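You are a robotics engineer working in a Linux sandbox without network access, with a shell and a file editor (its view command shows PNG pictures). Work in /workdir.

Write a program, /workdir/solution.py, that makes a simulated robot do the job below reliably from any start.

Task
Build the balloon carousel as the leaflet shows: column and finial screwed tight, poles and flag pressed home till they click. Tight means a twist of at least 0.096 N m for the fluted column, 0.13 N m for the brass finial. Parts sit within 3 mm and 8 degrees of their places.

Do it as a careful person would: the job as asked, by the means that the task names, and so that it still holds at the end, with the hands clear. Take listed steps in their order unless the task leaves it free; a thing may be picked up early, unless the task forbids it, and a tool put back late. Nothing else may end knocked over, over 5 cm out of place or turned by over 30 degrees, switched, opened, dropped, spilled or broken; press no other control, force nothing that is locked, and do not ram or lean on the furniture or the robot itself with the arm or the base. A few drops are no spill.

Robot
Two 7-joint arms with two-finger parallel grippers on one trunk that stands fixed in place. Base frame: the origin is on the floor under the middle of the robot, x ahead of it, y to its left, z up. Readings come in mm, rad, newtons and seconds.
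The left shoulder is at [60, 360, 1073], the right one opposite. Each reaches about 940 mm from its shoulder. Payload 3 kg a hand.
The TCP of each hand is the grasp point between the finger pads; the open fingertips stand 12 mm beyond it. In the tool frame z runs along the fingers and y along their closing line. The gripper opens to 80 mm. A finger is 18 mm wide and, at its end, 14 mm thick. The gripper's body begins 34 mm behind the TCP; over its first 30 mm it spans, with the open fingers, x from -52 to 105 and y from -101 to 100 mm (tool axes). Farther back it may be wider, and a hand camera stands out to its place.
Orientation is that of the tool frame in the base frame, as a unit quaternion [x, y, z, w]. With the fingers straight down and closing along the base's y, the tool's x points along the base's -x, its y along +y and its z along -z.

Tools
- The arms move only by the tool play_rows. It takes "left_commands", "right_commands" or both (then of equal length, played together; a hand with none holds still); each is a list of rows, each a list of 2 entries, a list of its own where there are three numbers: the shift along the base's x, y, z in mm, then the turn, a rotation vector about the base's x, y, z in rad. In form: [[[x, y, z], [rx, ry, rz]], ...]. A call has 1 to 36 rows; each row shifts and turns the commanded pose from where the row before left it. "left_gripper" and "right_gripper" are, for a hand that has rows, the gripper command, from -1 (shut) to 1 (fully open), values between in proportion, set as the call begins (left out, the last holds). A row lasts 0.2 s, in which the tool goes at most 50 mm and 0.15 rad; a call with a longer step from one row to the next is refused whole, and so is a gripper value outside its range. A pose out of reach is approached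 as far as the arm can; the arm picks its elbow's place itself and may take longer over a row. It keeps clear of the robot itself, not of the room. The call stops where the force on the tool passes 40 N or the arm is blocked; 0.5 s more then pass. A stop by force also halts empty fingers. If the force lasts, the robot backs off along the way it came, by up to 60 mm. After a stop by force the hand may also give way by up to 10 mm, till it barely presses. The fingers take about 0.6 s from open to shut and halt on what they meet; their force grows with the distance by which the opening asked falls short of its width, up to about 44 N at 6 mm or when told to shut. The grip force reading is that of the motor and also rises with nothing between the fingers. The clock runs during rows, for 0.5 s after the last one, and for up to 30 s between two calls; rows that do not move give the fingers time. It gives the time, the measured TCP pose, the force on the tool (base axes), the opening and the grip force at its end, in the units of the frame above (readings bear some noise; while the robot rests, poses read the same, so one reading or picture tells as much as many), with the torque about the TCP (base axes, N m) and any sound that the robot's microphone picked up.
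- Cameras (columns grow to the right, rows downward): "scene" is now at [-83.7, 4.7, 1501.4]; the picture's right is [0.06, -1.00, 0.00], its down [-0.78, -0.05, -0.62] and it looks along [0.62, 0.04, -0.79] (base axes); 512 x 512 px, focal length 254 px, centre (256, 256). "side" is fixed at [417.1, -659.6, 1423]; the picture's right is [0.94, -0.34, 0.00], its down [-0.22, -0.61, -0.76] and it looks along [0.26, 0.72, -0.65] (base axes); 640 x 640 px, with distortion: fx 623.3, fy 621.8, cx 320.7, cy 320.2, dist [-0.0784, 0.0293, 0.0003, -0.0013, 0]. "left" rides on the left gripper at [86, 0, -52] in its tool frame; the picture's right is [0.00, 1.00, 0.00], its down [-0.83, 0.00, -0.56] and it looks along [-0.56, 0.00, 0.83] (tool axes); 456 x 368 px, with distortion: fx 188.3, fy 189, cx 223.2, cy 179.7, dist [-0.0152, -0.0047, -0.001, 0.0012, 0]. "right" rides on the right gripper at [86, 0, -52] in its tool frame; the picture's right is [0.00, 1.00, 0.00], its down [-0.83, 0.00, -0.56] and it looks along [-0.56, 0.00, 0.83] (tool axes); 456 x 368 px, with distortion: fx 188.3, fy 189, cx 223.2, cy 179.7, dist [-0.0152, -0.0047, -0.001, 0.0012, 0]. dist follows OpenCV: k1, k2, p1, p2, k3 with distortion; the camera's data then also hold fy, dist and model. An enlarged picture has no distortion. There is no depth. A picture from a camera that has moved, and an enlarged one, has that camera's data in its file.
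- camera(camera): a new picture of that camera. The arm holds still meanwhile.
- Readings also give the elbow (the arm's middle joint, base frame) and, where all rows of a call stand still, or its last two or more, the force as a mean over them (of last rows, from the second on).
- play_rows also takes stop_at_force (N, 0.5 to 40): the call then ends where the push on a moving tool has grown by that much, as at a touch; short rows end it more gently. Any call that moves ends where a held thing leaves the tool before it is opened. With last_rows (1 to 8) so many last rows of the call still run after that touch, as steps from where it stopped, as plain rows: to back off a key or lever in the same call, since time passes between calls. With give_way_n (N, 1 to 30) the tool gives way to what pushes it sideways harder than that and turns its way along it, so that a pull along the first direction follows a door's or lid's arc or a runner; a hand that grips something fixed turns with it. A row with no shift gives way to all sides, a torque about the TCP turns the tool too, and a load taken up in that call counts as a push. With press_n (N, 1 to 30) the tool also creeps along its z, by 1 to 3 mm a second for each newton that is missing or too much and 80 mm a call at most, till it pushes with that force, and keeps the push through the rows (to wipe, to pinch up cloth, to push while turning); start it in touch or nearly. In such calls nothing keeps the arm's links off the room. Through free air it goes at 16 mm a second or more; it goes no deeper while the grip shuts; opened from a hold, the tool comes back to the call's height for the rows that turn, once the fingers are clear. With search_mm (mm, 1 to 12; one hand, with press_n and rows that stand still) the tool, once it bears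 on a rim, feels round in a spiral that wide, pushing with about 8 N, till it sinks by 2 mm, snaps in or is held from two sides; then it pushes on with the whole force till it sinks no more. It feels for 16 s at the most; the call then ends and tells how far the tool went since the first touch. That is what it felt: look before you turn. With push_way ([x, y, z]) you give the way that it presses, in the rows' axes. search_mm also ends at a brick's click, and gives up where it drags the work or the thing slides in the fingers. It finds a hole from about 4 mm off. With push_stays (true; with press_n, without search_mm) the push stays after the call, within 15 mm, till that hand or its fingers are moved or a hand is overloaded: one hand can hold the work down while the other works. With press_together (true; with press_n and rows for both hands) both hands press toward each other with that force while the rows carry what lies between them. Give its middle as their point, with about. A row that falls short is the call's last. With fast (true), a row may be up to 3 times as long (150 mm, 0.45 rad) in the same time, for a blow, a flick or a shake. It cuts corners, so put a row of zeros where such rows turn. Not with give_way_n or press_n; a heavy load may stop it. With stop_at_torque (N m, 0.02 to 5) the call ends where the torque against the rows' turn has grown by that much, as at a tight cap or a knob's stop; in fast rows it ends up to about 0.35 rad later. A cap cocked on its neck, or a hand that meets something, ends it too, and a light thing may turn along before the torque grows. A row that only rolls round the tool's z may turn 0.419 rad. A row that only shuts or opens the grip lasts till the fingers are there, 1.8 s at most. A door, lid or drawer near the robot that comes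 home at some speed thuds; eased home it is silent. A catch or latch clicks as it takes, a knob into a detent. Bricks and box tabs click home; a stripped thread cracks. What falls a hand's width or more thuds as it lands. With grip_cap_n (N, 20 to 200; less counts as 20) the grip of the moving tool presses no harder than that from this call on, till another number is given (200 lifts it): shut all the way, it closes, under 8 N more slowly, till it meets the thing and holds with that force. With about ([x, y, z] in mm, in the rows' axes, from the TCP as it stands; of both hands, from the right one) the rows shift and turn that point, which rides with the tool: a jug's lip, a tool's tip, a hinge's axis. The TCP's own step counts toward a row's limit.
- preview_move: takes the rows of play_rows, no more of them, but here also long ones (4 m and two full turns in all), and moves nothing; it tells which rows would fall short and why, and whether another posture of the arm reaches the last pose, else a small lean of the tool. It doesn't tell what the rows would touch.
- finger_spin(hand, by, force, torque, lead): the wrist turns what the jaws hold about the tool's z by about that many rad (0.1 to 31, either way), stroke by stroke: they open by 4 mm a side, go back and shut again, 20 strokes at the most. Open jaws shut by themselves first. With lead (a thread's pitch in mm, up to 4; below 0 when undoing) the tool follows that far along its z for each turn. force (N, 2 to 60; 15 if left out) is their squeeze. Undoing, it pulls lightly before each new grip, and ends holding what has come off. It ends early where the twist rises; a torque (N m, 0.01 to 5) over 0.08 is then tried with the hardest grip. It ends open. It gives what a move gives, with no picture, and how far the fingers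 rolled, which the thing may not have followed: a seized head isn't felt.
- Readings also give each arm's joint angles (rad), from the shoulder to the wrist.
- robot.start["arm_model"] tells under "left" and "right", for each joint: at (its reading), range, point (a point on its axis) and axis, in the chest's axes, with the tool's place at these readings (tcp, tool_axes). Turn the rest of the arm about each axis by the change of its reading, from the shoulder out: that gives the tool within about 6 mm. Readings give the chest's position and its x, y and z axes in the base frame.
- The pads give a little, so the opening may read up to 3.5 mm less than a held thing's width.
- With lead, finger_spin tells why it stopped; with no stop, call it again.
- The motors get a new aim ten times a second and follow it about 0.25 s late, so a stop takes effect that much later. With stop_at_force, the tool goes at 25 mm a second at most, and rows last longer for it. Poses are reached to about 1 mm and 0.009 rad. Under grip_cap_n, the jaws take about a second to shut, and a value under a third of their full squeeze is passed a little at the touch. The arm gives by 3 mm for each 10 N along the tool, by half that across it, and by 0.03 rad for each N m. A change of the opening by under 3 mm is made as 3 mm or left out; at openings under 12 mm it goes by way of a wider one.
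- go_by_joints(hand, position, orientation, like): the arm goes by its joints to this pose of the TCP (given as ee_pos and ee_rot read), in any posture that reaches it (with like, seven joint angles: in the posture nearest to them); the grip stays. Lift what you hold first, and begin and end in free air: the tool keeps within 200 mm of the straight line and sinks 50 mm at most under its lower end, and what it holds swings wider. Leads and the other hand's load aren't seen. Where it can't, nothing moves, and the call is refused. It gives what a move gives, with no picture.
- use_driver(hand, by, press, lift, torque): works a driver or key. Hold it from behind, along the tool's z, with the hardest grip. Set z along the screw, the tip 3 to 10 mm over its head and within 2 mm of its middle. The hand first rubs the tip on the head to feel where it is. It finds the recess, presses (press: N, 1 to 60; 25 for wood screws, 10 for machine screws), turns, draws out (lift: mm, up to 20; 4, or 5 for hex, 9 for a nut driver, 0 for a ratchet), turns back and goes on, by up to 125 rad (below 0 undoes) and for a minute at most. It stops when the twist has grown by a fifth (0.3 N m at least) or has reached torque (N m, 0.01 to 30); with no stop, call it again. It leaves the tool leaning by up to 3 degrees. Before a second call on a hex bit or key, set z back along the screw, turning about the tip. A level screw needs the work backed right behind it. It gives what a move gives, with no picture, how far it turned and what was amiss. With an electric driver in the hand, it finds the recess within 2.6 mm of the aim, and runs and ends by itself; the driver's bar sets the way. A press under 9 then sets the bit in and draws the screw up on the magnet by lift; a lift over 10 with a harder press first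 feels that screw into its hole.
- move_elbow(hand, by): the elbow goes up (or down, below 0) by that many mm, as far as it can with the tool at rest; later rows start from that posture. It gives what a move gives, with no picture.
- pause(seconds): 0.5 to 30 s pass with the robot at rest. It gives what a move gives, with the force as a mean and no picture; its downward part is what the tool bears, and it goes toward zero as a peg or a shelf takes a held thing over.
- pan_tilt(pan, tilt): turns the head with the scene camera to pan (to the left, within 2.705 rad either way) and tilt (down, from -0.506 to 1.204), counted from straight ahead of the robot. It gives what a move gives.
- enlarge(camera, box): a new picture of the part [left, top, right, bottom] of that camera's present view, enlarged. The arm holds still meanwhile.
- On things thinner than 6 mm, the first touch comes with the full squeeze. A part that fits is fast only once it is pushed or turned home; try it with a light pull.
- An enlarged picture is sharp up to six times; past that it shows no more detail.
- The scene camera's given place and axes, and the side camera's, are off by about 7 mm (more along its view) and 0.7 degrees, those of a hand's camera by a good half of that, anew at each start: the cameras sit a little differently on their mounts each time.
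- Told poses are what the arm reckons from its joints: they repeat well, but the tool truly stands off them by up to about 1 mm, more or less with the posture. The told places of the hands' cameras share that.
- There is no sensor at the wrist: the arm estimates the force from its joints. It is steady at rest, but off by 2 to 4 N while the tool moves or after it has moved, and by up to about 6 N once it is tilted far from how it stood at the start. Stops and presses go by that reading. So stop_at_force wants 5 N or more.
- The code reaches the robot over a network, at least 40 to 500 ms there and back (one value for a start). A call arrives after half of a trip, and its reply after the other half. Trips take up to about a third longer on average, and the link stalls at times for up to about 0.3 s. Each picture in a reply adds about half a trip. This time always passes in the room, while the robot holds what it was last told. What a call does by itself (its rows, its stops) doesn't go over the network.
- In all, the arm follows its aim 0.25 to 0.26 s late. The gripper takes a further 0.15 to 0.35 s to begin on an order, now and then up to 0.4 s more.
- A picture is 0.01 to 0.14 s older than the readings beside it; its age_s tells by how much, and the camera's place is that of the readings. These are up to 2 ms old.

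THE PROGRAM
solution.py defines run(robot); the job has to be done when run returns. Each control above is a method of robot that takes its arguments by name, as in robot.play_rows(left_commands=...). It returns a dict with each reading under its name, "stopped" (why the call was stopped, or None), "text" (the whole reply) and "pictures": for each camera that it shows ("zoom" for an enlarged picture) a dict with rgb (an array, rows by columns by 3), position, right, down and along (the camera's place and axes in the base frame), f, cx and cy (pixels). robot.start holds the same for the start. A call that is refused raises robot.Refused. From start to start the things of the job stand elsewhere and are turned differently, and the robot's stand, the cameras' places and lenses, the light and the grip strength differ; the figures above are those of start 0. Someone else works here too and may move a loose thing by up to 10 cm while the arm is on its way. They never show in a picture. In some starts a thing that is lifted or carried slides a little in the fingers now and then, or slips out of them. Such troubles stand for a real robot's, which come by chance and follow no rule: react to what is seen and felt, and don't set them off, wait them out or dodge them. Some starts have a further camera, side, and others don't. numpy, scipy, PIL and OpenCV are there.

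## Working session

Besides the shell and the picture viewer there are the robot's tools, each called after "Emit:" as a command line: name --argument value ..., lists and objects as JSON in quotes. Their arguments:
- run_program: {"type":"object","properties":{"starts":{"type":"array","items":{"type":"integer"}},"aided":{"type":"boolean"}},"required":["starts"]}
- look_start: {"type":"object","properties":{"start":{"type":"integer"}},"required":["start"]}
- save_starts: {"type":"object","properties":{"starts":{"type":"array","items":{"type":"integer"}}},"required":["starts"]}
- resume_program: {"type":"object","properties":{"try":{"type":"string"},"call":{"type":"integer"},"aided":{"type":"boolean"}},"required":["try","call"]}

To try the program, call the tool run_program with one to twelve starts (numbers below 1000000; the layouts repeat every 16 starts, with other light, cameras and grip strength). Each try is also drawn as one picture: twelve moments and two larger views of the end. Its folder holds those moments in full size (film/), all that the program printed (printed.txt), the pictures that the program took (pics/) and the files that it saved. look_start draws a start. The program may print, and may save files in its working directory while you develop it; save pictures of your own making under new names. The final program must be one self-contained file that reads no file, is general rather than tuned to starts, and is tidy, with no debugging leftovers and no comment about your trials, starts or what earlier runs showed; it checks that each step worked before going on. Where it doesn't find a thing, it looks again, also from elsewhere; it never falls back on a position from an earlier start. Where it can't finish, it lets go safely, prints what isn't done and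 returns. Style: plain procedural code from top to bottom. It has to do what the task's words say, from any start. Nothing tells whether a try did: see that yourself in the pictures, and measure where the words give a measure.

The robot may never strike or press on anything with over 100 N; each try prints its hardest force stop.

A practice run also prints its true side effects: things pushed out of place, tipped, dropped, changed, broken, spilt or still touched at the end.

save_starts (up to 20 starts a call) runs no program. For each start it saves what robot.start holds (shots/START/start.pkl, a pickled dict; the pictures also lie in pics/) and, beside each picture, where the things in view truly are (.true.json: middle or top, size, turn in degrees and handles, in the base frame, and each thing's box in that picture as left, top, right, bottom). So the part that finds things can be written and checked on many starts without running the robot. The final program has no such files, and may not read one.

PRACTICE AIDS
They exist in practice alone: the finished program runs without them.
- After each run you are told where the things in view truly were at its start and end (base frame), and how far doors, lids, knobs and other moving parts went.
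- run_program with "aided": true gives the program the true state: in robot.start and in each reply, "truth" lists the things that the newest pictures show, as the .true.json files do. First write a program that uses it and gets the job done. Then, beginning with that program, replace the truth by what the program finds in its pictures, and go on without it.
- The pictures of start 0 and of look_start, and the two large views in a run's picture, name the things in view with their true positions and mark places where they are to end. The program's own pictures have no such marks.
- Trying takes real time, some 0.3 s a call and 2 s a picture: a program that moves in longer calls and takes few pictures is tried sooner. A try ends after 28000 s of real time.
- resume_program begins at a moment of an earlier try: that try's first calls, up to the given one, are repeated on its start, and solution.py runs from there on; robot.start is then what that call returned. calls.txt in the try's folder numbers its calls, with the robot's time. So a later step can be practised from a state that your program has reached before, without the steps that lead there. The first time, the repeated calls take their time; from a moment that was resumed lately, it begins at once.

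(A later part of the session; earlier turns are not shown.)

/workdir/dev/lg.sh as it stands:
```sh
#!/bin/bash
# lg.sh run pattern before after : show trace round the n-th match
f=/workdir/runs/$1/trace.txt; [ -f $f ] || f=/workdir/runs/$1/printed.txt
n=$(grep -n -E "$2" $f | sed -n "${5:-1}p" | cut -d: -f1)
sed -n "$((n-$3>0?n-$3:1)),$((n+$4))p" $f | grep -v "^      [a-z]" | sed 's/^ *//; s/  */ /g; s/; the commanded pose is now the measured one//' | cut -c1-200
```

Emit:
run_program --starts '[68,69,70,71,72,73,74,75,80,83]' --aided true

```text
start 68: the program ran to its end; ended at 973 s after 572 calls; force stops 0; side effects: none; picture: runs/028_start68/film.png
truly, at the start (base frame, mm): carousel base middle [762.0, 10.0, 747.0], turned -138.0 degrees; little balloon middle [589.0, -8.0, 745.0], turned 132.0 degrees; little balloon middle [730.0, -332.0, 745.0], turned 32.0 degrees; little balloon middle [551.0, -266.0, 745.0], turned -125.0 degrees; little balloon middle [818.0, -128.0, 745.0], turned 12.0 degrees; striped canopy middle [620.0, 260.0, 739.0], turned -93.0 degrees; fluted column middle [769.0, 180.0, 803.0], turned -74.0 degrees; brass pole middle [577.0, -194.0, 788.0], turned -82.0 degrees; brass pole middle [636.0, -185.0, 788.0], turned -82.0 degrees; brass pole middle [696.0, -177.0, 788.0], turned -82.0 degrees; brass pole middle [755.0, -168.0, 788.0], turned -82.0 degrees; brass finial middle [620.0, 79.0, 734.0], turned -135.0 degrees; little flag middle [872.0, 340.0, 726.0], turned 102.0 degrees; carousel parts board middle [670.0, -213.0, 738.0], turned -82.0 degrees; peg board middle [754.0, 233.0, 732.0], turned -74.0 degrees; straw hat brim middle [650.0, -480.0, 729.0], turned -78.0 degrees
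truly, at the end (base frame, mm): carousel base middle [712.0, -3.0, 747.0], turned -155.0 degrees; little balloon middle [755.0, -18.0, 805.0], turned 92.0 degrees; little balloon middle [697.0, -46.0, 805.0], turned -11.0 degrees; little balloon middle [727.0, 40.0, 805.0], turned 44.0 degrees; little balloon middle [669.0, 13.0, 805.0], turned 123.0 degrees; striped canopy middle [712.0, -2.0, 873.0], turned -155.0 degrees; fluted column middle [712.0, -3.0, 832.0], turned -103.0 degrees; brass pole middle [697.0, -46.0, 812.0], turned -122.0 degrees; brass pole middle [669.0, 13.0, 812.0], turned 51.0 degrees; brass pole middle [727.0, 41.0, 812.0], turned -55.0 degrees; brass pole middle [755.0, -18.0, 812.0], turned -96.0 degrees; brass finial middle [712.0, -3.0, 906.0], turned -165.0 degrees; little flag middle [709.0, 3.0, 931.0], turned 114.0 degrees
The carousel is built.
real 1668 cpu 99

start 69: the program ran to its end; ended at 1257 s after 593 calls; force stops 0; side effects: none; picture: runs/028_start69/film.png
truly, at the start (base frame, mm): carousel base middle [720.0, -30.0, 747.0], turned -89.0 degrees; little balloon middle [622.0, -320.0, 745.0], turned -166.0 degrees; little balloon middle [544.0, -144.0, 745.0], turned 177.0 degrees; little balloon middle [544.0, -261.0, 745.0], turned 129.0 degrees; little balloon middle [854.0, -220.0, 732.0], turned -86.0 degrees; striped canopy middle [658.0, 207.0, 739.0], turned 14.0 degrees; fluted column middle [801.0, 221.0, 803.0], turned -85.0 degrees; brass pole middle [623.0, -170.0, 788.0], turned -91.0 degrees; brass pole middle [683.0, -171.0, 788.0], turned -91.0 degrees; brass pole middle [743.0, -172.0, 788.0], turned -91.0 degrees; brass pole middle [803.0, -173.0, 788.0], turned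 -91.0 degrees; brass finial middle [805.0, 156.0, 734.0], turned -117.0 degrees; little flag middle [883.0, 276.0, 726.0], turned 82.0 degrees; peg board middle [796.0, 276.0, 732.0], turned -85.0 degrees; carousel parts board middle [713.0, -204.0, 738.0], turned -91.0 degrees
truly, at the end (base frame, mm): carousel base middle [601.0, -22.0, 747.0], turned -90.0 degrees; little balloon middle [634.0, 10.0, 805.0], turned -128.0 degrees; little balloon middle [634.0, -54.0, 805.0], turned -168.0 degrees; little balloon middle [569.0, 10.0, 805.0], turned -94.0 degrees; little balloon middle [569.0, -55.0, 805.0], turned -66.0 degrees; striped canopy middle [601.0, -23.0, 873.0], turned 1.0 degrees; fluted column middle [601.0, -22.0, 832.0], turned -114.0 degrees; brass pole middle [634.0, -54.0, 812.0], turned -116.0 degrees; brass pole middle [634.0, 11.0, 812.0], turned -33.0 degrees; brass pole middle [569.0, 10.0, 812.0], turned -36.0 degrees; brass pole middle [569.0, -55.0, 812.0], turned 13.0 degrees; brass finial middle [601.0, -22.0, 906.0], turned -150.0 degrees; little flag middle [595.0, -22.0, 931.0], turned 178.0 degrees
The carousel is built.
real 1852 cpu 173

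start 70: the program ran to its end; ended at 1346 s after 738 calls; force stops 0; side effects: none; picture: runs/028_start70/film.png
truly, at the start (base frame, mm): carousel base middle [650.0, 38.0, 747.0], turned 84.0 degrees; little balloon middle [611.0, -308.0, 745.0], turned 87.0 degrees; little balloon middle [789.0, -157.0, 745.0], turned 80.0 degrees; little balloon middle [711.0, -122.0, 745.0], turned -28.0 degrees; little balloon middle [620.0, -75.0, 745.0], turned 144.0 degrees; striped canopy middle [699.0, 271.0, 739.0], turned 91.0 degrees; fluted column middle [825.0, 133.0, 803.0], turned -91.0 degrees; brass pole middle [639.0, -222.0, 788.0], turned -81.0 degrees; brass pole middle [698.0, -212.0, 788.0], turned -81.0 degrees; brass pole middle [757.0, -203.0, 788.0], turned -81.0 degrees; brass pole middle [816.0, -193.0, 788.0], turned -81.0 degrees; brass finial middle [568.0, 240.0, 734.0], turned -88.0 degrees; little flag middle [795.0, 279.0, 725.0], turned -77.0 degrees; carousel parts board middle [733.0, -239.0, 738.0], turned -81.0 degrees; peg board middle [826.0, 188.0, 732.0], turned -91.0 degrees; hat band middle [795.0, -430.0, 726.0], turned -90.0 degrees
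truly, at the end (base frame, mm): carousel base middle [650.0, 38.0, 747.0], turned 81.0 degrees; little balloon middle [677.0, 0.0, 805.0], turned 85.0 degrees; little balloon middle [613.0, 10.0, 805.0], turned -10.0 degrees; little balloon middle [687.0, 64.0, 805.0], turned 180.0 degrees; little balloon middle [624.0, 75.0, 805.0], turned -143.0 degrees; striped canopy middle [650.0, 37.0, 873.0], turned 82.0 degrees; fluted column middle [650.0, 38.0, 832.0], turned -109.0 degrees; brass pole middle [613.0, 10.0, 812.0], turned 39.0 degrees; brass pole middle [687.0, 65.0, 812.0], turned -42.0 degrees; brass pole middle [623.0, 75.0, 812.0], turned -6.0 degrees; brass pole middle [677.0, 0.0, 812.0], turned 75.0 degrees; brass finial middle [650.0, 38.0, 906.0], turned -160.0 degrees; little flag middle [657.0, 36.0, 931.0], turned -10.0 degrees
Looking again: the fingers met something over the flag.
Looking again: the fingers met something over the flag.
Looking again: the fingers met something over the flag.
Looking again: the fingers met something over the flag.
Looking again: the fingers met something over the flag.
The carousel is built.
real 1922 cpu 113

start 71: the program ran to its end; ended at 981 s after 546 calls; force stops 0; side effects: none; picture: runs/028_start71/film.png
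truly, at the start (base frame, mm): carousel base middle [670.0, -9.0, 747.0], turned 127.0 degrees; little balloon middle [567.0, -269.0, 745.0], turned 70.0 degrees; little balloon middle [720.0, -297.0, 745.0], turned 84.0 degrees; little balloon middle [540.0, -175.0, 745.0], turned 9.0 degrees; little balloon middle [842.0, -122.0, 745.0], turned 142.0 degrees; striped canopy middle [636.0, 178.0, 739.0], turned -16.0 degrees; fluted column middle [794.0, 206.0, 803.0], turned -78.0 degrees; brass pole middle [637.0, -161.0, 788.0], turned -94.0 degrees; brass pole middle [697.0, -165.0, 788.0], turned -94.0 degrees; brass pole middle [757.0, -168.0, 788.0], turned -94.0 degrees; brass pole middle [817.0, -172.0, 788.0], turned -94.0 degrees; brass finial middle [703.0, 400.0, 734.0], turned 134.0 degrees; little flag middle [689.0, 311.0, 725.0], turned 87.0 degrees; peg board middle [782.0, 259.0, 732.0], turned -78.0 degrees; straw hat brim middle [650.0, -480.0, 729.0], turned -78.0 degrees
truly, at the end (base frame, mm): carousel base middle [670.0, -9.0, 747.0], turned 127.0 degrees; little balloon middle [676.0, 37.0, 805.0], turned 167.0 degrees; little balloon middle [716.0, -15.0, 805.0], turned 58.0 degrees; little balloon middle [624.0, -3.0, 805.0], turned -119.0 degrees; little balloon middle [664.0, -55.0, 805.0], turned 154.0 degrees; striped canopy middle [669.0, -9.0, 873.0], turned -54.0 degrees; fluted column middle [670.0, -9.0, 832.0], turned -100.0 degrees; brass pole middle [624.0, -3.0, 812.0], turned 41.0 degrees; brass pole middle [676.0, 37.0, 812.0], turned -54.0 degrees; brass pole middle [715.0, -15.0, 812.0], turned -105.0 degrees; brass pole middle [663.0, -54.0, 812.0], turned 70.0 degrees; brass finial middle [670.0, -9.0, 906.0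], turned 40.0 degrees; little flag middle [664.0, -13.0, 931.0], turned -146.0 degrees
Looking again: stopped in row 5 (right hand): the held thing left the tool; the commanded pose is now the meas
The carousel is built.
real 1635 cpu 100

start 72: the program ran to its end; ended at 913 s after 560 calls; force stops 0; side effects: none; picture: runs/028_start72/film.png
truly, at the start (base frame, mm): carousel base middle [745.0, -24.0, 747.0], turned 37.0 degrees; little balloon middle [577.0, -367.0, 745.0], turned -93.0 degrees; little balloon middle [679.0, -156.0, 745.0], turned 140.0 degrees; little balloon middle [660.0, -384.0, 745.0], turned 26.0 degrees; little balloon middle [774.0, -158.0, 745.0], turned -134.0 degrees; striped canopy middle [604.0, 193.0, 739.0], turned -25.0 degrees; fluted column middle [777.0, 206.0, 803.0], turned -84.0 degrees; brass pole middle [599.0, -229.0, 788.0], turned -89.0 degrees; brass pole middle [659.0, -227.0, 788.0], turned -89.0 degrees; brass pole middle [719.0, -226.0, 788.0], turned -89.0 degrees; brass pole middle [779.0, -224.0, 788.0], turned -89.0 degrees; brass finial middle [763.0, 363.0, 736.0], turned 16.0 degrees; little flag middle [724.0, 188.0, 725.0], turned 133.0 degrees; carousel parts board middle [690.0, -258.0, 738.0], turned -89.0 degrees; straw hat brim middle [650.0, -530.0, 729.0], turned -78.0 degrees; hat band middle [795.0, -480.0, 726.0], turned -90.0 degrees
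truly, at the end (base frame, mm): carousel base middle [706.0, -5.0, 747.0], turned 44.0 degrees; little balloon middle [751.0, -6.0, 805.0], turned 8.0 degrees; little balloon middle [706.0, -51.0, 805.0], turned -62.0 degrees; little balloon middle [706.0, 41.0, 805.0], turned -169.0 degrees; little balloon middle [660.0, -4.0, 805.0], turned 58.0 degrees; striped canopy middle [706.0, -5.0, 873.0], turned -46.0 degrees; fluted column middle [706.0, -5.0, 832.0], turned -107.0 degrees; brass pole middle [705.0, -51.0, 812.0], turned 69.0 degrees; brass pole middle [660.0, -4.0, 812.0], turned 25.0 degrees; brass pole middle [752.0, -5.0, 812.0], turned -80.0 degrees; brass pole middle [706.0, 41.0, 812.0], turned -43.0 degrees; brass finial middle [706.0, -5.0, 906.0], turned -37.0 degrees; little flag middle [701.0, 0.0, 931.0], turned 136.0 degrees
The carousel is built.
real 1531 cpu 88

start 73: the program ran to its end; ended at 1286 s after 780 calls; force stops 0; side effects: none; picture: runs/028_start73/film.png
truly, at the start (base frame, mm): carousel base middle [719.0, 69.0, 747.0], turned 179.0 degrees; little balloon middle [861.0, -136.0, 745.0], turned -170.0 degrees; little balloon middle [801.0, -115.0, 745.0], turned -178.0 degrees; little balloon middle [551.0, -74.0, 745.0], turned -172.0 degrees; little balloon middle [687.0, -95.0, 745.0], turned -90.0 degrees; striped canopy middle [615.0, 258.0, 739.0], turned -14.0 degrees; fluted column middle [799.0, 219.0, 803.0], turned -97.0 degrees; brass pole middle [636.0, -203.0, 788.0], turned -98.0 degrees; brass pole middle [695.0, -211.0, 788.0], turned -98.0 degrees; brass pole middle [755.0, -219.0, 788.0], turned -98.0 degrees; brass pole middle [814.0, -227.0, 788.0], turned -98.0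 degrees; brass finial middle [694.0, 372.0, 734.0], turned 42.0 degrees; little flag middle [585.0, 100.0, 725.0], turned -124.0 degrees; carousel parts board middle [721.0, -247.0, 738.0], turned -98.0 degrees; peg board middle [806.0, 274.0, 732.0], turned -97.0 degrees; straw hat brim middle [650.0, -480.0, 729.0], turned -78.0 degrees
truly, at the end (base frame, mm): carousel base middle [689.0, 29.0, 747.0], turned 179.0 degrees; little balloon middle [658.0, 62.0, 805.0], turned 142.0 degrees; little balloon middle [722.0, 60.0, 805.0], turned -148.0 degrees; little balloon middle [656.0, -3.0, 805.0], turned -176.0 degrees; little balloon middle [721.0, -4.0, 805.0], turned 176.0 degrees; striped canopy middle [689.0, 29.0, 873.0], turned -1.0 degrees; fluted column middle [689.0, 29.0, 832.0], turned -107.0 degrees; brass pole middle [657.0, 63.0, 812.0], turned 44.0 degrees; brass pole middle [722.0, 61.0, 812.0], turned -94.0 degrees; brass pole middle [721.0, -4.0, 812.0], turned -122.0 degrees; brass pole middle [656.0, -2.0, 812.0], turned 11.0 degrees; brass finial middle [689.0, 29.0, 906.0], turned -33.0 degrees; little flag middle [689.0, 23.0, 931.0], turned -89.0 degrees
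Looking again: stopped (right hand): the held thing left the tool; the commanded pose is now the measured one.
Looking again: the fingers met something over the balloon blue.
The carousel is built.
real 2058 cpu 258

start 74: the program ran to its end; ended at 991 s after 520 calls; force stops 0; side effects: none; picture: runs/028_start74/film.png
truly, at the start (base frame, mm): carousel base middle [697.0, -72.0, 747.0], turned 73.0 degrees; little balloon middle [553.0, -365.0, 745.0], turned -106.0 degrees; little balloon middle [658.0, 49.0, 745.0], turned 71.0 degrees; little balloon middle [760.0, -343.0, 745.0], turned 105.0 degrees; little balloon middle [677.0, -354.0, 745.0], turned -113.0 degrees; striped canopy middle [576.0, 174.0, 739.0], turned -42.0 degrees; fluted column middle [771.0, 199.0, 803.0], turned -66.0 degrees; brass pole middle [594.0, -214.0, 788.0], turned -87.0 degrees; brass pole middle [654.0, -211.0, 788.0], turned -87.0 degrees; brass pole middle [714.0, -208.0, 788.0], turned -87.0 degrees; brass pole middle [774.0, -204.0, 788.0], turned -87.0 degrees; brass finial middle [716.0, 205.0, 734.0], turned -23.0 degrees; little flag middle [696.0, 122.0, 725.0], turned 155.0 degrees; peg board middle [748.0, 249.0, 732.0], turned -66.0 degrees; carousel parts board middle [685.0, -241.0, 738.0], turned -87.0 degrees; straw hat brim middle [650.0, -530.0, 729.0], turned -78.0 degrees
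truly, at the end (base frame, mm): carousel base middle [657.0, -83.0, 747.0], turned 69.0 degrees; little balloon middle [615.0, -102.0, 805.0], turned -92.0 degrees; little balloon middle [638.0, -41.0, 805.0], turned -4.0 degrees; little balloon middle [675.0, -125.0, 805.0], turned -28.0 degrees; little balloon middle [699.0, -64.0, 805.0], turned -33.0 degrees; striped canopy middle [656.0, -83.0, 873.0], turned -21.0 degrees; fluted column middle [657.0, -83.0, 832.0], turned -89.0 degrees; brass pole middle [615.0, -102.0, 812.0], turned 12.0 degrees; brass pole middle [676.0, -125.0, 812.0], turned -122.0 degrees; brass pole middle [699.0, -64.0, 812.0], turned -100.0 degrees; brass pole middle [638.0, -41.0, 812.0], turned 41.0 degrees; brass finial middle [657.0, -83.0, 906.0], turned -36.0 degrees; little flag middle [663.0, -86.0, 931.0], turned -24.0 degrees
The carousel is built.
real 1541 cpu 76

start 75: the program ran to its end; ended at 1468 s after 864 calls; force stops 0; side effects: none; picture: runs/028_start75/film.png
truly, at the start (base frame, mm): carousel base middle [624.0, 30.0, 747.0], turned -94.0 degrees; little balloon middle [860.0, 56.0, 745.0], turned -12.0 degrees; little balloon middle [680.0, -108.0, 745.0], turned -54.0 degrees; little balloon middle [771.0, -46.0, 745.0], turned -39.0 degrees; little balloon middle [755.0, -127.0, 745.0], turned 163.0 degrees; striped canopy middle [602.0, 178.0, 739.0], turned 179.0 degrees; fluted column middle [774.0, 213.0, 803.0], turned -64.0 degrees; brass pole middle [614.0, -236.0, 788.0], turned -80.0 degrees; brass pole middle [673.0, -225.0, 788.0], turned -80.0 degrees; brass pole middle [732.0, -215.0, 788.0], turned -80.0 degrees; brass pole middle [791.0, -204.0, 788.0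], turned -80.0 degrees; brass finial middle [753.0, 405.0, 734.0], turned -35.0 degrees; little flag middle [733.0, 181.0, 726.0], turned -10.0 degrees; carousel parts board middle [708.0, -252.0, 738.0], turned -80.0 degrees; straw hat brim middle [650.0, -480.0, 729.0], turned -78.0 degrees; peg board middle [750.0, 262.0, 732.0], turned -64.0 degrees
truly, at the end (base frame, mm): carousel base middle [603.0, -39.0, 747.0], turned -94.0 degrees; little balloon middle [637.0, -9.0, 805.0], turned -85.0 degrees; little balloon middle [634.0, -74.0, 805.0], turned -82.0 degrees; little balloon middle [573.0, -5.0, 805.0], turned -30.0 degrees; little balloon middle [568.0, -69.0, 805.0], turned -97.0 degrees; striped canopy middle [602.0, -39.0, 873.0], turned 175.0 degrees; fluted column middle [603.0, -39.0, 832.0], turned -88.0 degrees; brass pole middle [568.0, -70.0, 812.0], turned 157.0 degrees; brass pole middle [573.0, -5.0, 812.0], turned -22.0 degrees; brass pole middle [638.0, -9.0, 812.0], turned -35.0 degrees; brass pole middle [633.0, -74.0, 812.0], turned 175.0 degrees; brass finial middle [603.0, -39.0, 906.0], turned -125.0 degrees; little flag middle [733.0, 181.0, 726.0], turned -10.0 degrees
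Looking again: stopped in row 5 (right hand): the held thing left the tool; the commanded pose is now the meas
Looking again: there is no way to take the flag.
Looking again: there is no way to take the flag.
Looking again: there is no way to take the flag.
Looking again: there is no way to take the flag.
Not done: flag
real 2141 cpu 173

start 80: the program ran to its end; ended at 1001 s after 558 calls; force stops 0; side effects: none; picture: runs/028_start80/film.png
truly, at the start (base frame, mm): carousel base middle [713.0, -12.0, 747.0], turned -6.0 degrees; little balloon middle [729.0, -295.0, 745.0], turned -24.0 degrees; little balloon middle [895.0, -148.0, 745.0], turned 0.0 degrees; little balloon middle [621.0, -124.0, 745.0], turned 26.0 degrees; little balloon middle [665.0, -334.0, 745.0], turned 12.0 degrees; striped canopy middle [676.0, 194.0, 739.0], turned 123.0 degrees; fluted column middle [853.0, 217.0, 803.0], turned -90.0 degrees; brass pole middle [665.0, -178.0, 788.0], turned -90.0 degrees; brass pole middle [725.0, -178.0, 788.0], turned -90.0 degrees; brass pole middle [785.0, -178.0, 788.0], turned -90.0 degrees; brass pole middle [845.0, -178.0, 788.0], turned -90.0 degrees; brass finial middle [834.0, -14.0, 734.0], turned 165.0 degrees; little flag middle [810.0, 392.0, 726.0], turned 93.0 degrees; carousel parts board middle [755.0, -210.0, 738.0], turned -90.0 degrees; straw hat brim middle [700.0, -480.0, 729.0], turned -78.0 degrees; hat band middle [845.0, -430.0, 726.0], turned -90.0 degrees
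truly, at the end (base frame, mm): carousel base middle [643.0, 11.0, 747.0], turned -17.0 degrees; little balloon middle [665.0, -30.0, 805.0], turned -23.0 degrees; little balloon middle [603.0, -11.0, 805.0], turned -5.0 degrees; little balloon middle [683.0, 33.0, 805.0], turned 31.0 degrees; little balloon middle [621.0, 52.0, 805.0], turned -40.0 degrees; striped canopy middle [642.0, 11.0, 873.0], turned 73.0 degrees; fluted column middle [643.0, 11.0, 832.0], turned -117.0 degrees; brass pole middle [621.0, 51.0, 812.0], turned -47.0 degrees; brass pole middle [683.0, 32.0, 812.0], turned -51.0 degrees; brass pole middle [602.0, -11.0, 812.0], turned 39.0 degrees; brass pole middle [664.0, -30.0, 812.0], turned 76.0 degrees; brass finial middle [643.0, 11.0, 906.0], turned -157.0 degrees; little flag middle [645.0, 17.0, 931.0], turned 68.0 degrees
The carousel is built.
real 1711 cpu 127

start 83: the program ran to its end; ended at 975 s after 543 calls; force stops 0; side effects: none; picture: runs/028_start83/film.png
truly, at the start (base frame, mm): carousel base middle [750.0, 111.0, 747.0], turned 179.0 degrees; little balloon middle [624.0, -252.0, 745.0], turned 59.0 degrees; little balloon middle [713.0, -77.0, 745.0], turned -9.0 degrees; little balloon middle [758.0, -21.0, 745.0], turned 64.0 degrees; little balloon middle [861.0, -41.0, 745.0], turned 84.0 degrees; striped canopy middle [635.0, 350.0, 739.0], turned -131.0 degrees; fluted column middle [794.0, 279.0, 803.0], turned -79.0 degrees; brass pole middle [615.0, -128.0, 788.0], turned -90.0 degrees; brass pole middle [675.0, -128.0, 788.0], turned -90.0 degrees; brass pole middle [735.0, -128.0, 788.0], turned -90.0 degrees; brass pole middle [795.0, -128.0, 788.0], turned -90.0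 degrees; brass finial middle [859.0, 237.0, 734.0], turned -145.0 degrees; little flag middle [849.0, 319.0, 725.0], turned -118.0 degrees; carousel parts board middle [705.0, -160.0, 738.0], turned -90.0 degrees; peg board middle [783.0, 333.0, 732.0], turned -79.0 degrees; straw hat brim middle [650.0, -430.0, 729.0], turned -78.0 degrees
truly, at the end (base frame, mm): carousel base middle [659.0, 81.0, 747.0], turned 179.0 degrees; little balloon middle [626.0, 50.0, 805.0], turned 94.0 degrees; little balloon middle [628.0, 114.0, 805.0], turned -62.0 degrees; little balloon middle [691.0, 47.0, 805.0], turned -109.0 degrees; little balloon middle [692.0, 113.0, 805.0], turned 88.0 degrees; striped canopy middle [659.0, 82.0, 873.0], turned -91.0 degrees; fluted column middle [659.0, 81.0, 832.0], turned -102.0 degrees; brass pole middle [627.0, 114.0, 812.0], turned 48.0 degrees; brass pole middle [692.0, 113.0, 812.0], turned -106.0 degrees; brass pole middle [691.0, 48.0, 812.0], turned -109.0 degrees; brass pole middle [626.0, 49.0, 812.0], turned 16.0 degrees; brass finial middle [659.0, 81.0, 906.0], turned 176.0 degrees; little flag middle [665.0, 80.0, 931.0], turned -4.0 degrees
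Looking again: stopped (left hand): the held thing left the tool; the commanded pose is now the measured one.
The carousel is built.
real 1694 cpu 161
```

```bash
cd /workdir && dev/lg.sh 028_start70 "fit_part finial" 0 400 | grep -v -E "base_turn|look_at_base|fit \[1\] canopy" | head -70
```

```text
883 424 fit_part finial -> None 
891 430 locate [2] flag -> 1.19 <[811.7 288.8 727.8] h-77 t90.8>
891 430 look_closely flag -> None 
891 430 pick_up flag {..} -> False {}
897 433 locate [1] flag -> 0.97 <[811.2 289.6 728.2] h-77 t91.4>
906 438 lower left 43.38 -> 17.48 z [799.8 286.3 750.1] F [0.9, 0.2, 2.2] op 26.7 clicked False
906 438 pick_up flag {..} [-0.8 -0.4 0. 0.4 0.8] -> ! {}
906 438 shift_aside flag -> ! 
906 438 fit_part flag -> ! 
>>>>>> Looking again: the fingers met something over the flag.
911 441 back_off -> None 
942 469 find_base [16] -> None 
942 469 search [16] flag arr(353045, 3) -> (<[812.6 288.7 728. ] h-76 t91.1>,0.57) 
942 469 take_stock 1 -> None 
955 474 locate [2] flag -> 1.47 <[811.8 288.8 727.9] h-77 t90.9>
955 474 look_closely flag -> None 
955 474 pick_up flag {..} -> False {}
962 477 locate [1] flag -> 1.06 <[811.1 289.6 728.2] h-77 t91.2>
968 480 lower left 42.78 -> 17.58 z [800.6 286.3 750.2] F [-0.1, -0.1, 1.8] op 26.4 clicked False
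968 480 pick_up flag {..} [-0.8 -0.4 0. 0.4 0.8] -> ! {}
968 480 shift_aside flag -> ! 
968 480 fit_part flag -> ! 
>>>>>> Looking again: the fingers met something over the flag.
973 483 back_off -> None 
1005 513 find_base [16] -> None 
1005 513 search [16] flag arr(353045, 3) -> (<[812.8 288.3 727.6] h-76 t89.1>,0.55) 
1005 513 take_stock 2 -> None 
1019 518 locate [2] flag -> 2.11 <[811.8 288.8 727.9] h-77 t90.9>
1019 518 look_closely flag -> None 
1019 518 pick_up flag {..} -> False {}
1025 521 locate [1] flag -> 0.89 <[811.3 289.5 728.1] h-77 t91.3>
1035 527 lower left 42.38 -> 17.38 z [800. 286.5 750. ] F [0.6, 0.7, 1.1] op 26.4 clicked False
1035 527 pick_up flag {..} [-0.8 -0.4 0. 0.4 0.8] -> ! {}
1035 527 shift_aside flag -> ! 
1035 527 fit_part flag -> ! 
>>>>>> Looking again: the fingers met something over the flag.
1040 530 back_off -> None 
1070 558 find_base [16] -> None 
1070 558 search [16] flag arr(353045, 3) -> (<[812.3 288.1 727.7] h-77 t89.6>,0.66) 
1070 558 take_stock 3 -> None 
1084 563 locate [2] flag -> 1.67 <[811.7 288.8 727.8] h-77 t91.1>
1084 563 look_closely flag -> None 
1084 563 pick_up flag {..} -> False {}
1091 566 locate [1] flag -> 0.92 <[811.1 289.5 728.1] h-77 t91.2>
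1103 573 lower left 42.88 -> 10.88 z [799.5 286.9 743.5] F [0.9, 0.0, 2.2] op 27.1 clicked False
1103 573 pick_up flag {..} [-0.8 -0.4 0. 0.4 0.8] -> ! {}
1103 573 shift_aside flag -> ! 
1103 573 fit_part flag -> ! 
>>>>>> Looking again: the fingers met something over the flag.
1108 576 back_off -> None 
1138 604 find_base [16] -> None 
1138 604 search [16] flag arr(353045, 3) -> (<[812.3 288.3 728. ] h-76 t91.0>,0.64) 
1138 604 take_stock 4 -> None 
1152 609 locate [2] flag -> 1.37 <[811.6 288.9 727.8] h-77 t90.8>
1152 609 look_closely flag -> None 
1152 609 pick_up flag {..} -> False {}
1160 613 locate [1] flag -> 0.74 <[811.3 289.5 728.2] h-77 t91.6>
1171 620 lower left 42.55 -> 12.25 z [799.9 287.3 744.7] F [0.1, 1.5, 3.1] op 27.4 clicked False
1171 620 pick_up flag {..} [-0.8 -0.4 0. 0.4 0.8] -> ! {}
1171 620 shift_aside flag -> ! 
1171 620 fit_part flag -> ! 
>>>>>> Looking again: the fingers met something over the flag.
1176 623 back_off -> None 
1210 653 find_base [16] -> None 
1210 653 search [16] flag arr(353045, 3) -> (<[813.1 288.6 727.7] h-76 t90.4>,0.60) 
1210 653 take_stock 5 -> None 
1223 658 locate [2] flag -> 2.03 <[811.6 288.7 728.1] h-77 t90.7>
1223 658 look_closely flag -> None 
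1229 661 locate [1] flag -> 0.95 <[812. 289.5 728.1] h-77 t90.5>
1240 667 lower left 43.68 -> 3.98 z [800.9 286.1 736.2] F [-2.8, 0.5, 6.7] op 27.7 clicked False
```

```bash
cd /workdir && grep -v "^      [a-z]" runs/028_start75/trace.txt | grep -E "clear_the_way|shift_aside|bring_base|flag|>>>>|take_stock|REFUSED" | sed 's/^ *//; s/  */ /g' | cut -c1-180 | head -30; ls runs/028_start75/ck*flag*
```

```text
62 51 search [16] flag arr(353045, 3) -> (<[728.7 199.5 727.6] h-10 t101.3>,0.66) 
62 51 take_stock 0 -> None 
114 64 bring_base_near -> None 
114 64 clear_the_way -> None 
>>>>>> Looking again: stopped in row 5 (right hand): the held thing left the tool; the commanded pose is now the measured one.
618 364 search [16] flag arr(353045, 3) -> (<[728.9 199.5 727.1] h-10 t100.1>,0.58) 
618 364 take_stock 1 -> None 
710 415 shift_aside finial -> False 
979 504 locate [2] flag -> 0.60 <[728.5 199.9 727. ] h-10 t100.6>
979 504 look_closely flag -> None 
979 504 pick_up flag {..} -> False {}
979 504 pick_up flag {..} [-0.8 -0.4 0. 0.4 0.8] -> False {}
979 504 shift_aside flag -> False 
986 508 locate [2] flag -> 0.46 <[728.2 200. 727.4] h-10 t100.9>
986 508 look_closely flag -> None 
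986 508 pick_up flag {..} -> False {}
986 508 pick_up flag {..} [-0.8 -0.4 0. 0.4 0.8] -> False {}
986 508 shift_aside flag -> False 
992 512 locate [2] flag -> 0.46 <[728.5 199.9 727.1] h-10 t100.4>
992 512 look_closely flag -> None 
992 512 pick_up flag {..} -> False {}
992 512 pick_up flag {..} [-0.8 -0.4 0. 0.4 0.8] -> False {}
992 512 shift_aside flag -> False 
999 516 locate [2] flag -> 0.11 <[728.4 200. 727.1] h-10 t100.4>
999 516 look_closely flag -> None 
999 516 pick_up flag {..} -> False {}
999 516 pick_up flag {..} [-0.8 -0.4 0. 0.4 0.8] -> False {}
999 516 shift_aside flag -> False 
999 516 fit_part flag -> ! 
>>>>>> Looking again: there is no way to take the flag.
runs/028_start75/ck_0498_flag.pkl
runs/028_start75/ck_0549_flag.pkl
runs/028_start75/ck_0597_flag.pkl
runs/028_start75/ck_0645_flag.pkl
runs/028_start75/ck_0695_flag.pkl
runs/028_start75/ck_0743_flag.pkl
runs/028_start75/ck_0791_flag.pkl
runs/028_start75/ck_0841_flag.pkl
```

```bash
cd /workdir; ls; ls src dev runs | head -150; wc -l src/*.py
```

```text
dev
pics
runs
shots
solution.py
src
start0
dev:
build.py
cal1.py
calls.py
data.py
ed.py
fake.py
kin0.py
lg.sh
lib0.py
lint.py
mont.py
shape_init.py
t_bundle.py
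t_cal.py
t_close.py
t_crop.py
t_find.py
t_head.py
t_map.py
t_over.py
t_plan.py
t_room.py
t_shape.py
t_shapefit.py
t_survey.py
vt.py
x_cal.py
x_close.py
x_probe.py
x_trace.py

runs:
002_start0
003_start0
004_start0
005_start10
006_start10
007_start10
008_start10
009_start10
010_start10
011_start10
012_start10
013_start0
014_start16
014_start17
014_start18
014_start19
014_start20
014_start21
014_start22
014_start23
014_start24
014_start25
014_start26
014_start27
015_start28
015_start29
015_start30
015_start31
016_start32
016_start33
016_start34
016_start35
016_start36
016_start37
016_start38
016_start39
017_start42
017_start43
018_start1
018_start12
018_start15
018_start2
018_start5
018_start7
019_start10
020_start10
021_start42
022_start10
023_start42
024_start48
024_start49
024_start50
024_start51
024_start52
024_start53
024_start54
024_start55
024_start56
024_start57
024_start58
024_start59
025_start51
026_start57
027_start60
027_start61
027_start62
027_start63
027_start64
027_start65
027_start66
027_start67
028_start68
028_start69
028_start70
028_start71
028_start72
028_start73
028_start74
028_start75
028_start80
028_start83

src:
a_head.py
b_parts.py
c_vision.py
d_find.py
e_arms.py
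f_look.py
g_take.py
h_build.py
i_finish.py
   102 src/a_head.py
   131 src/b_parts.py
   311 src/c_vision.py
   322 src/d_find.py
   318 src/e_arms.py
   169 src/f_look.py
   292 src/g_take.py
   263 src/h_build.py
   192 src/i_finish.py
  2100 total
```

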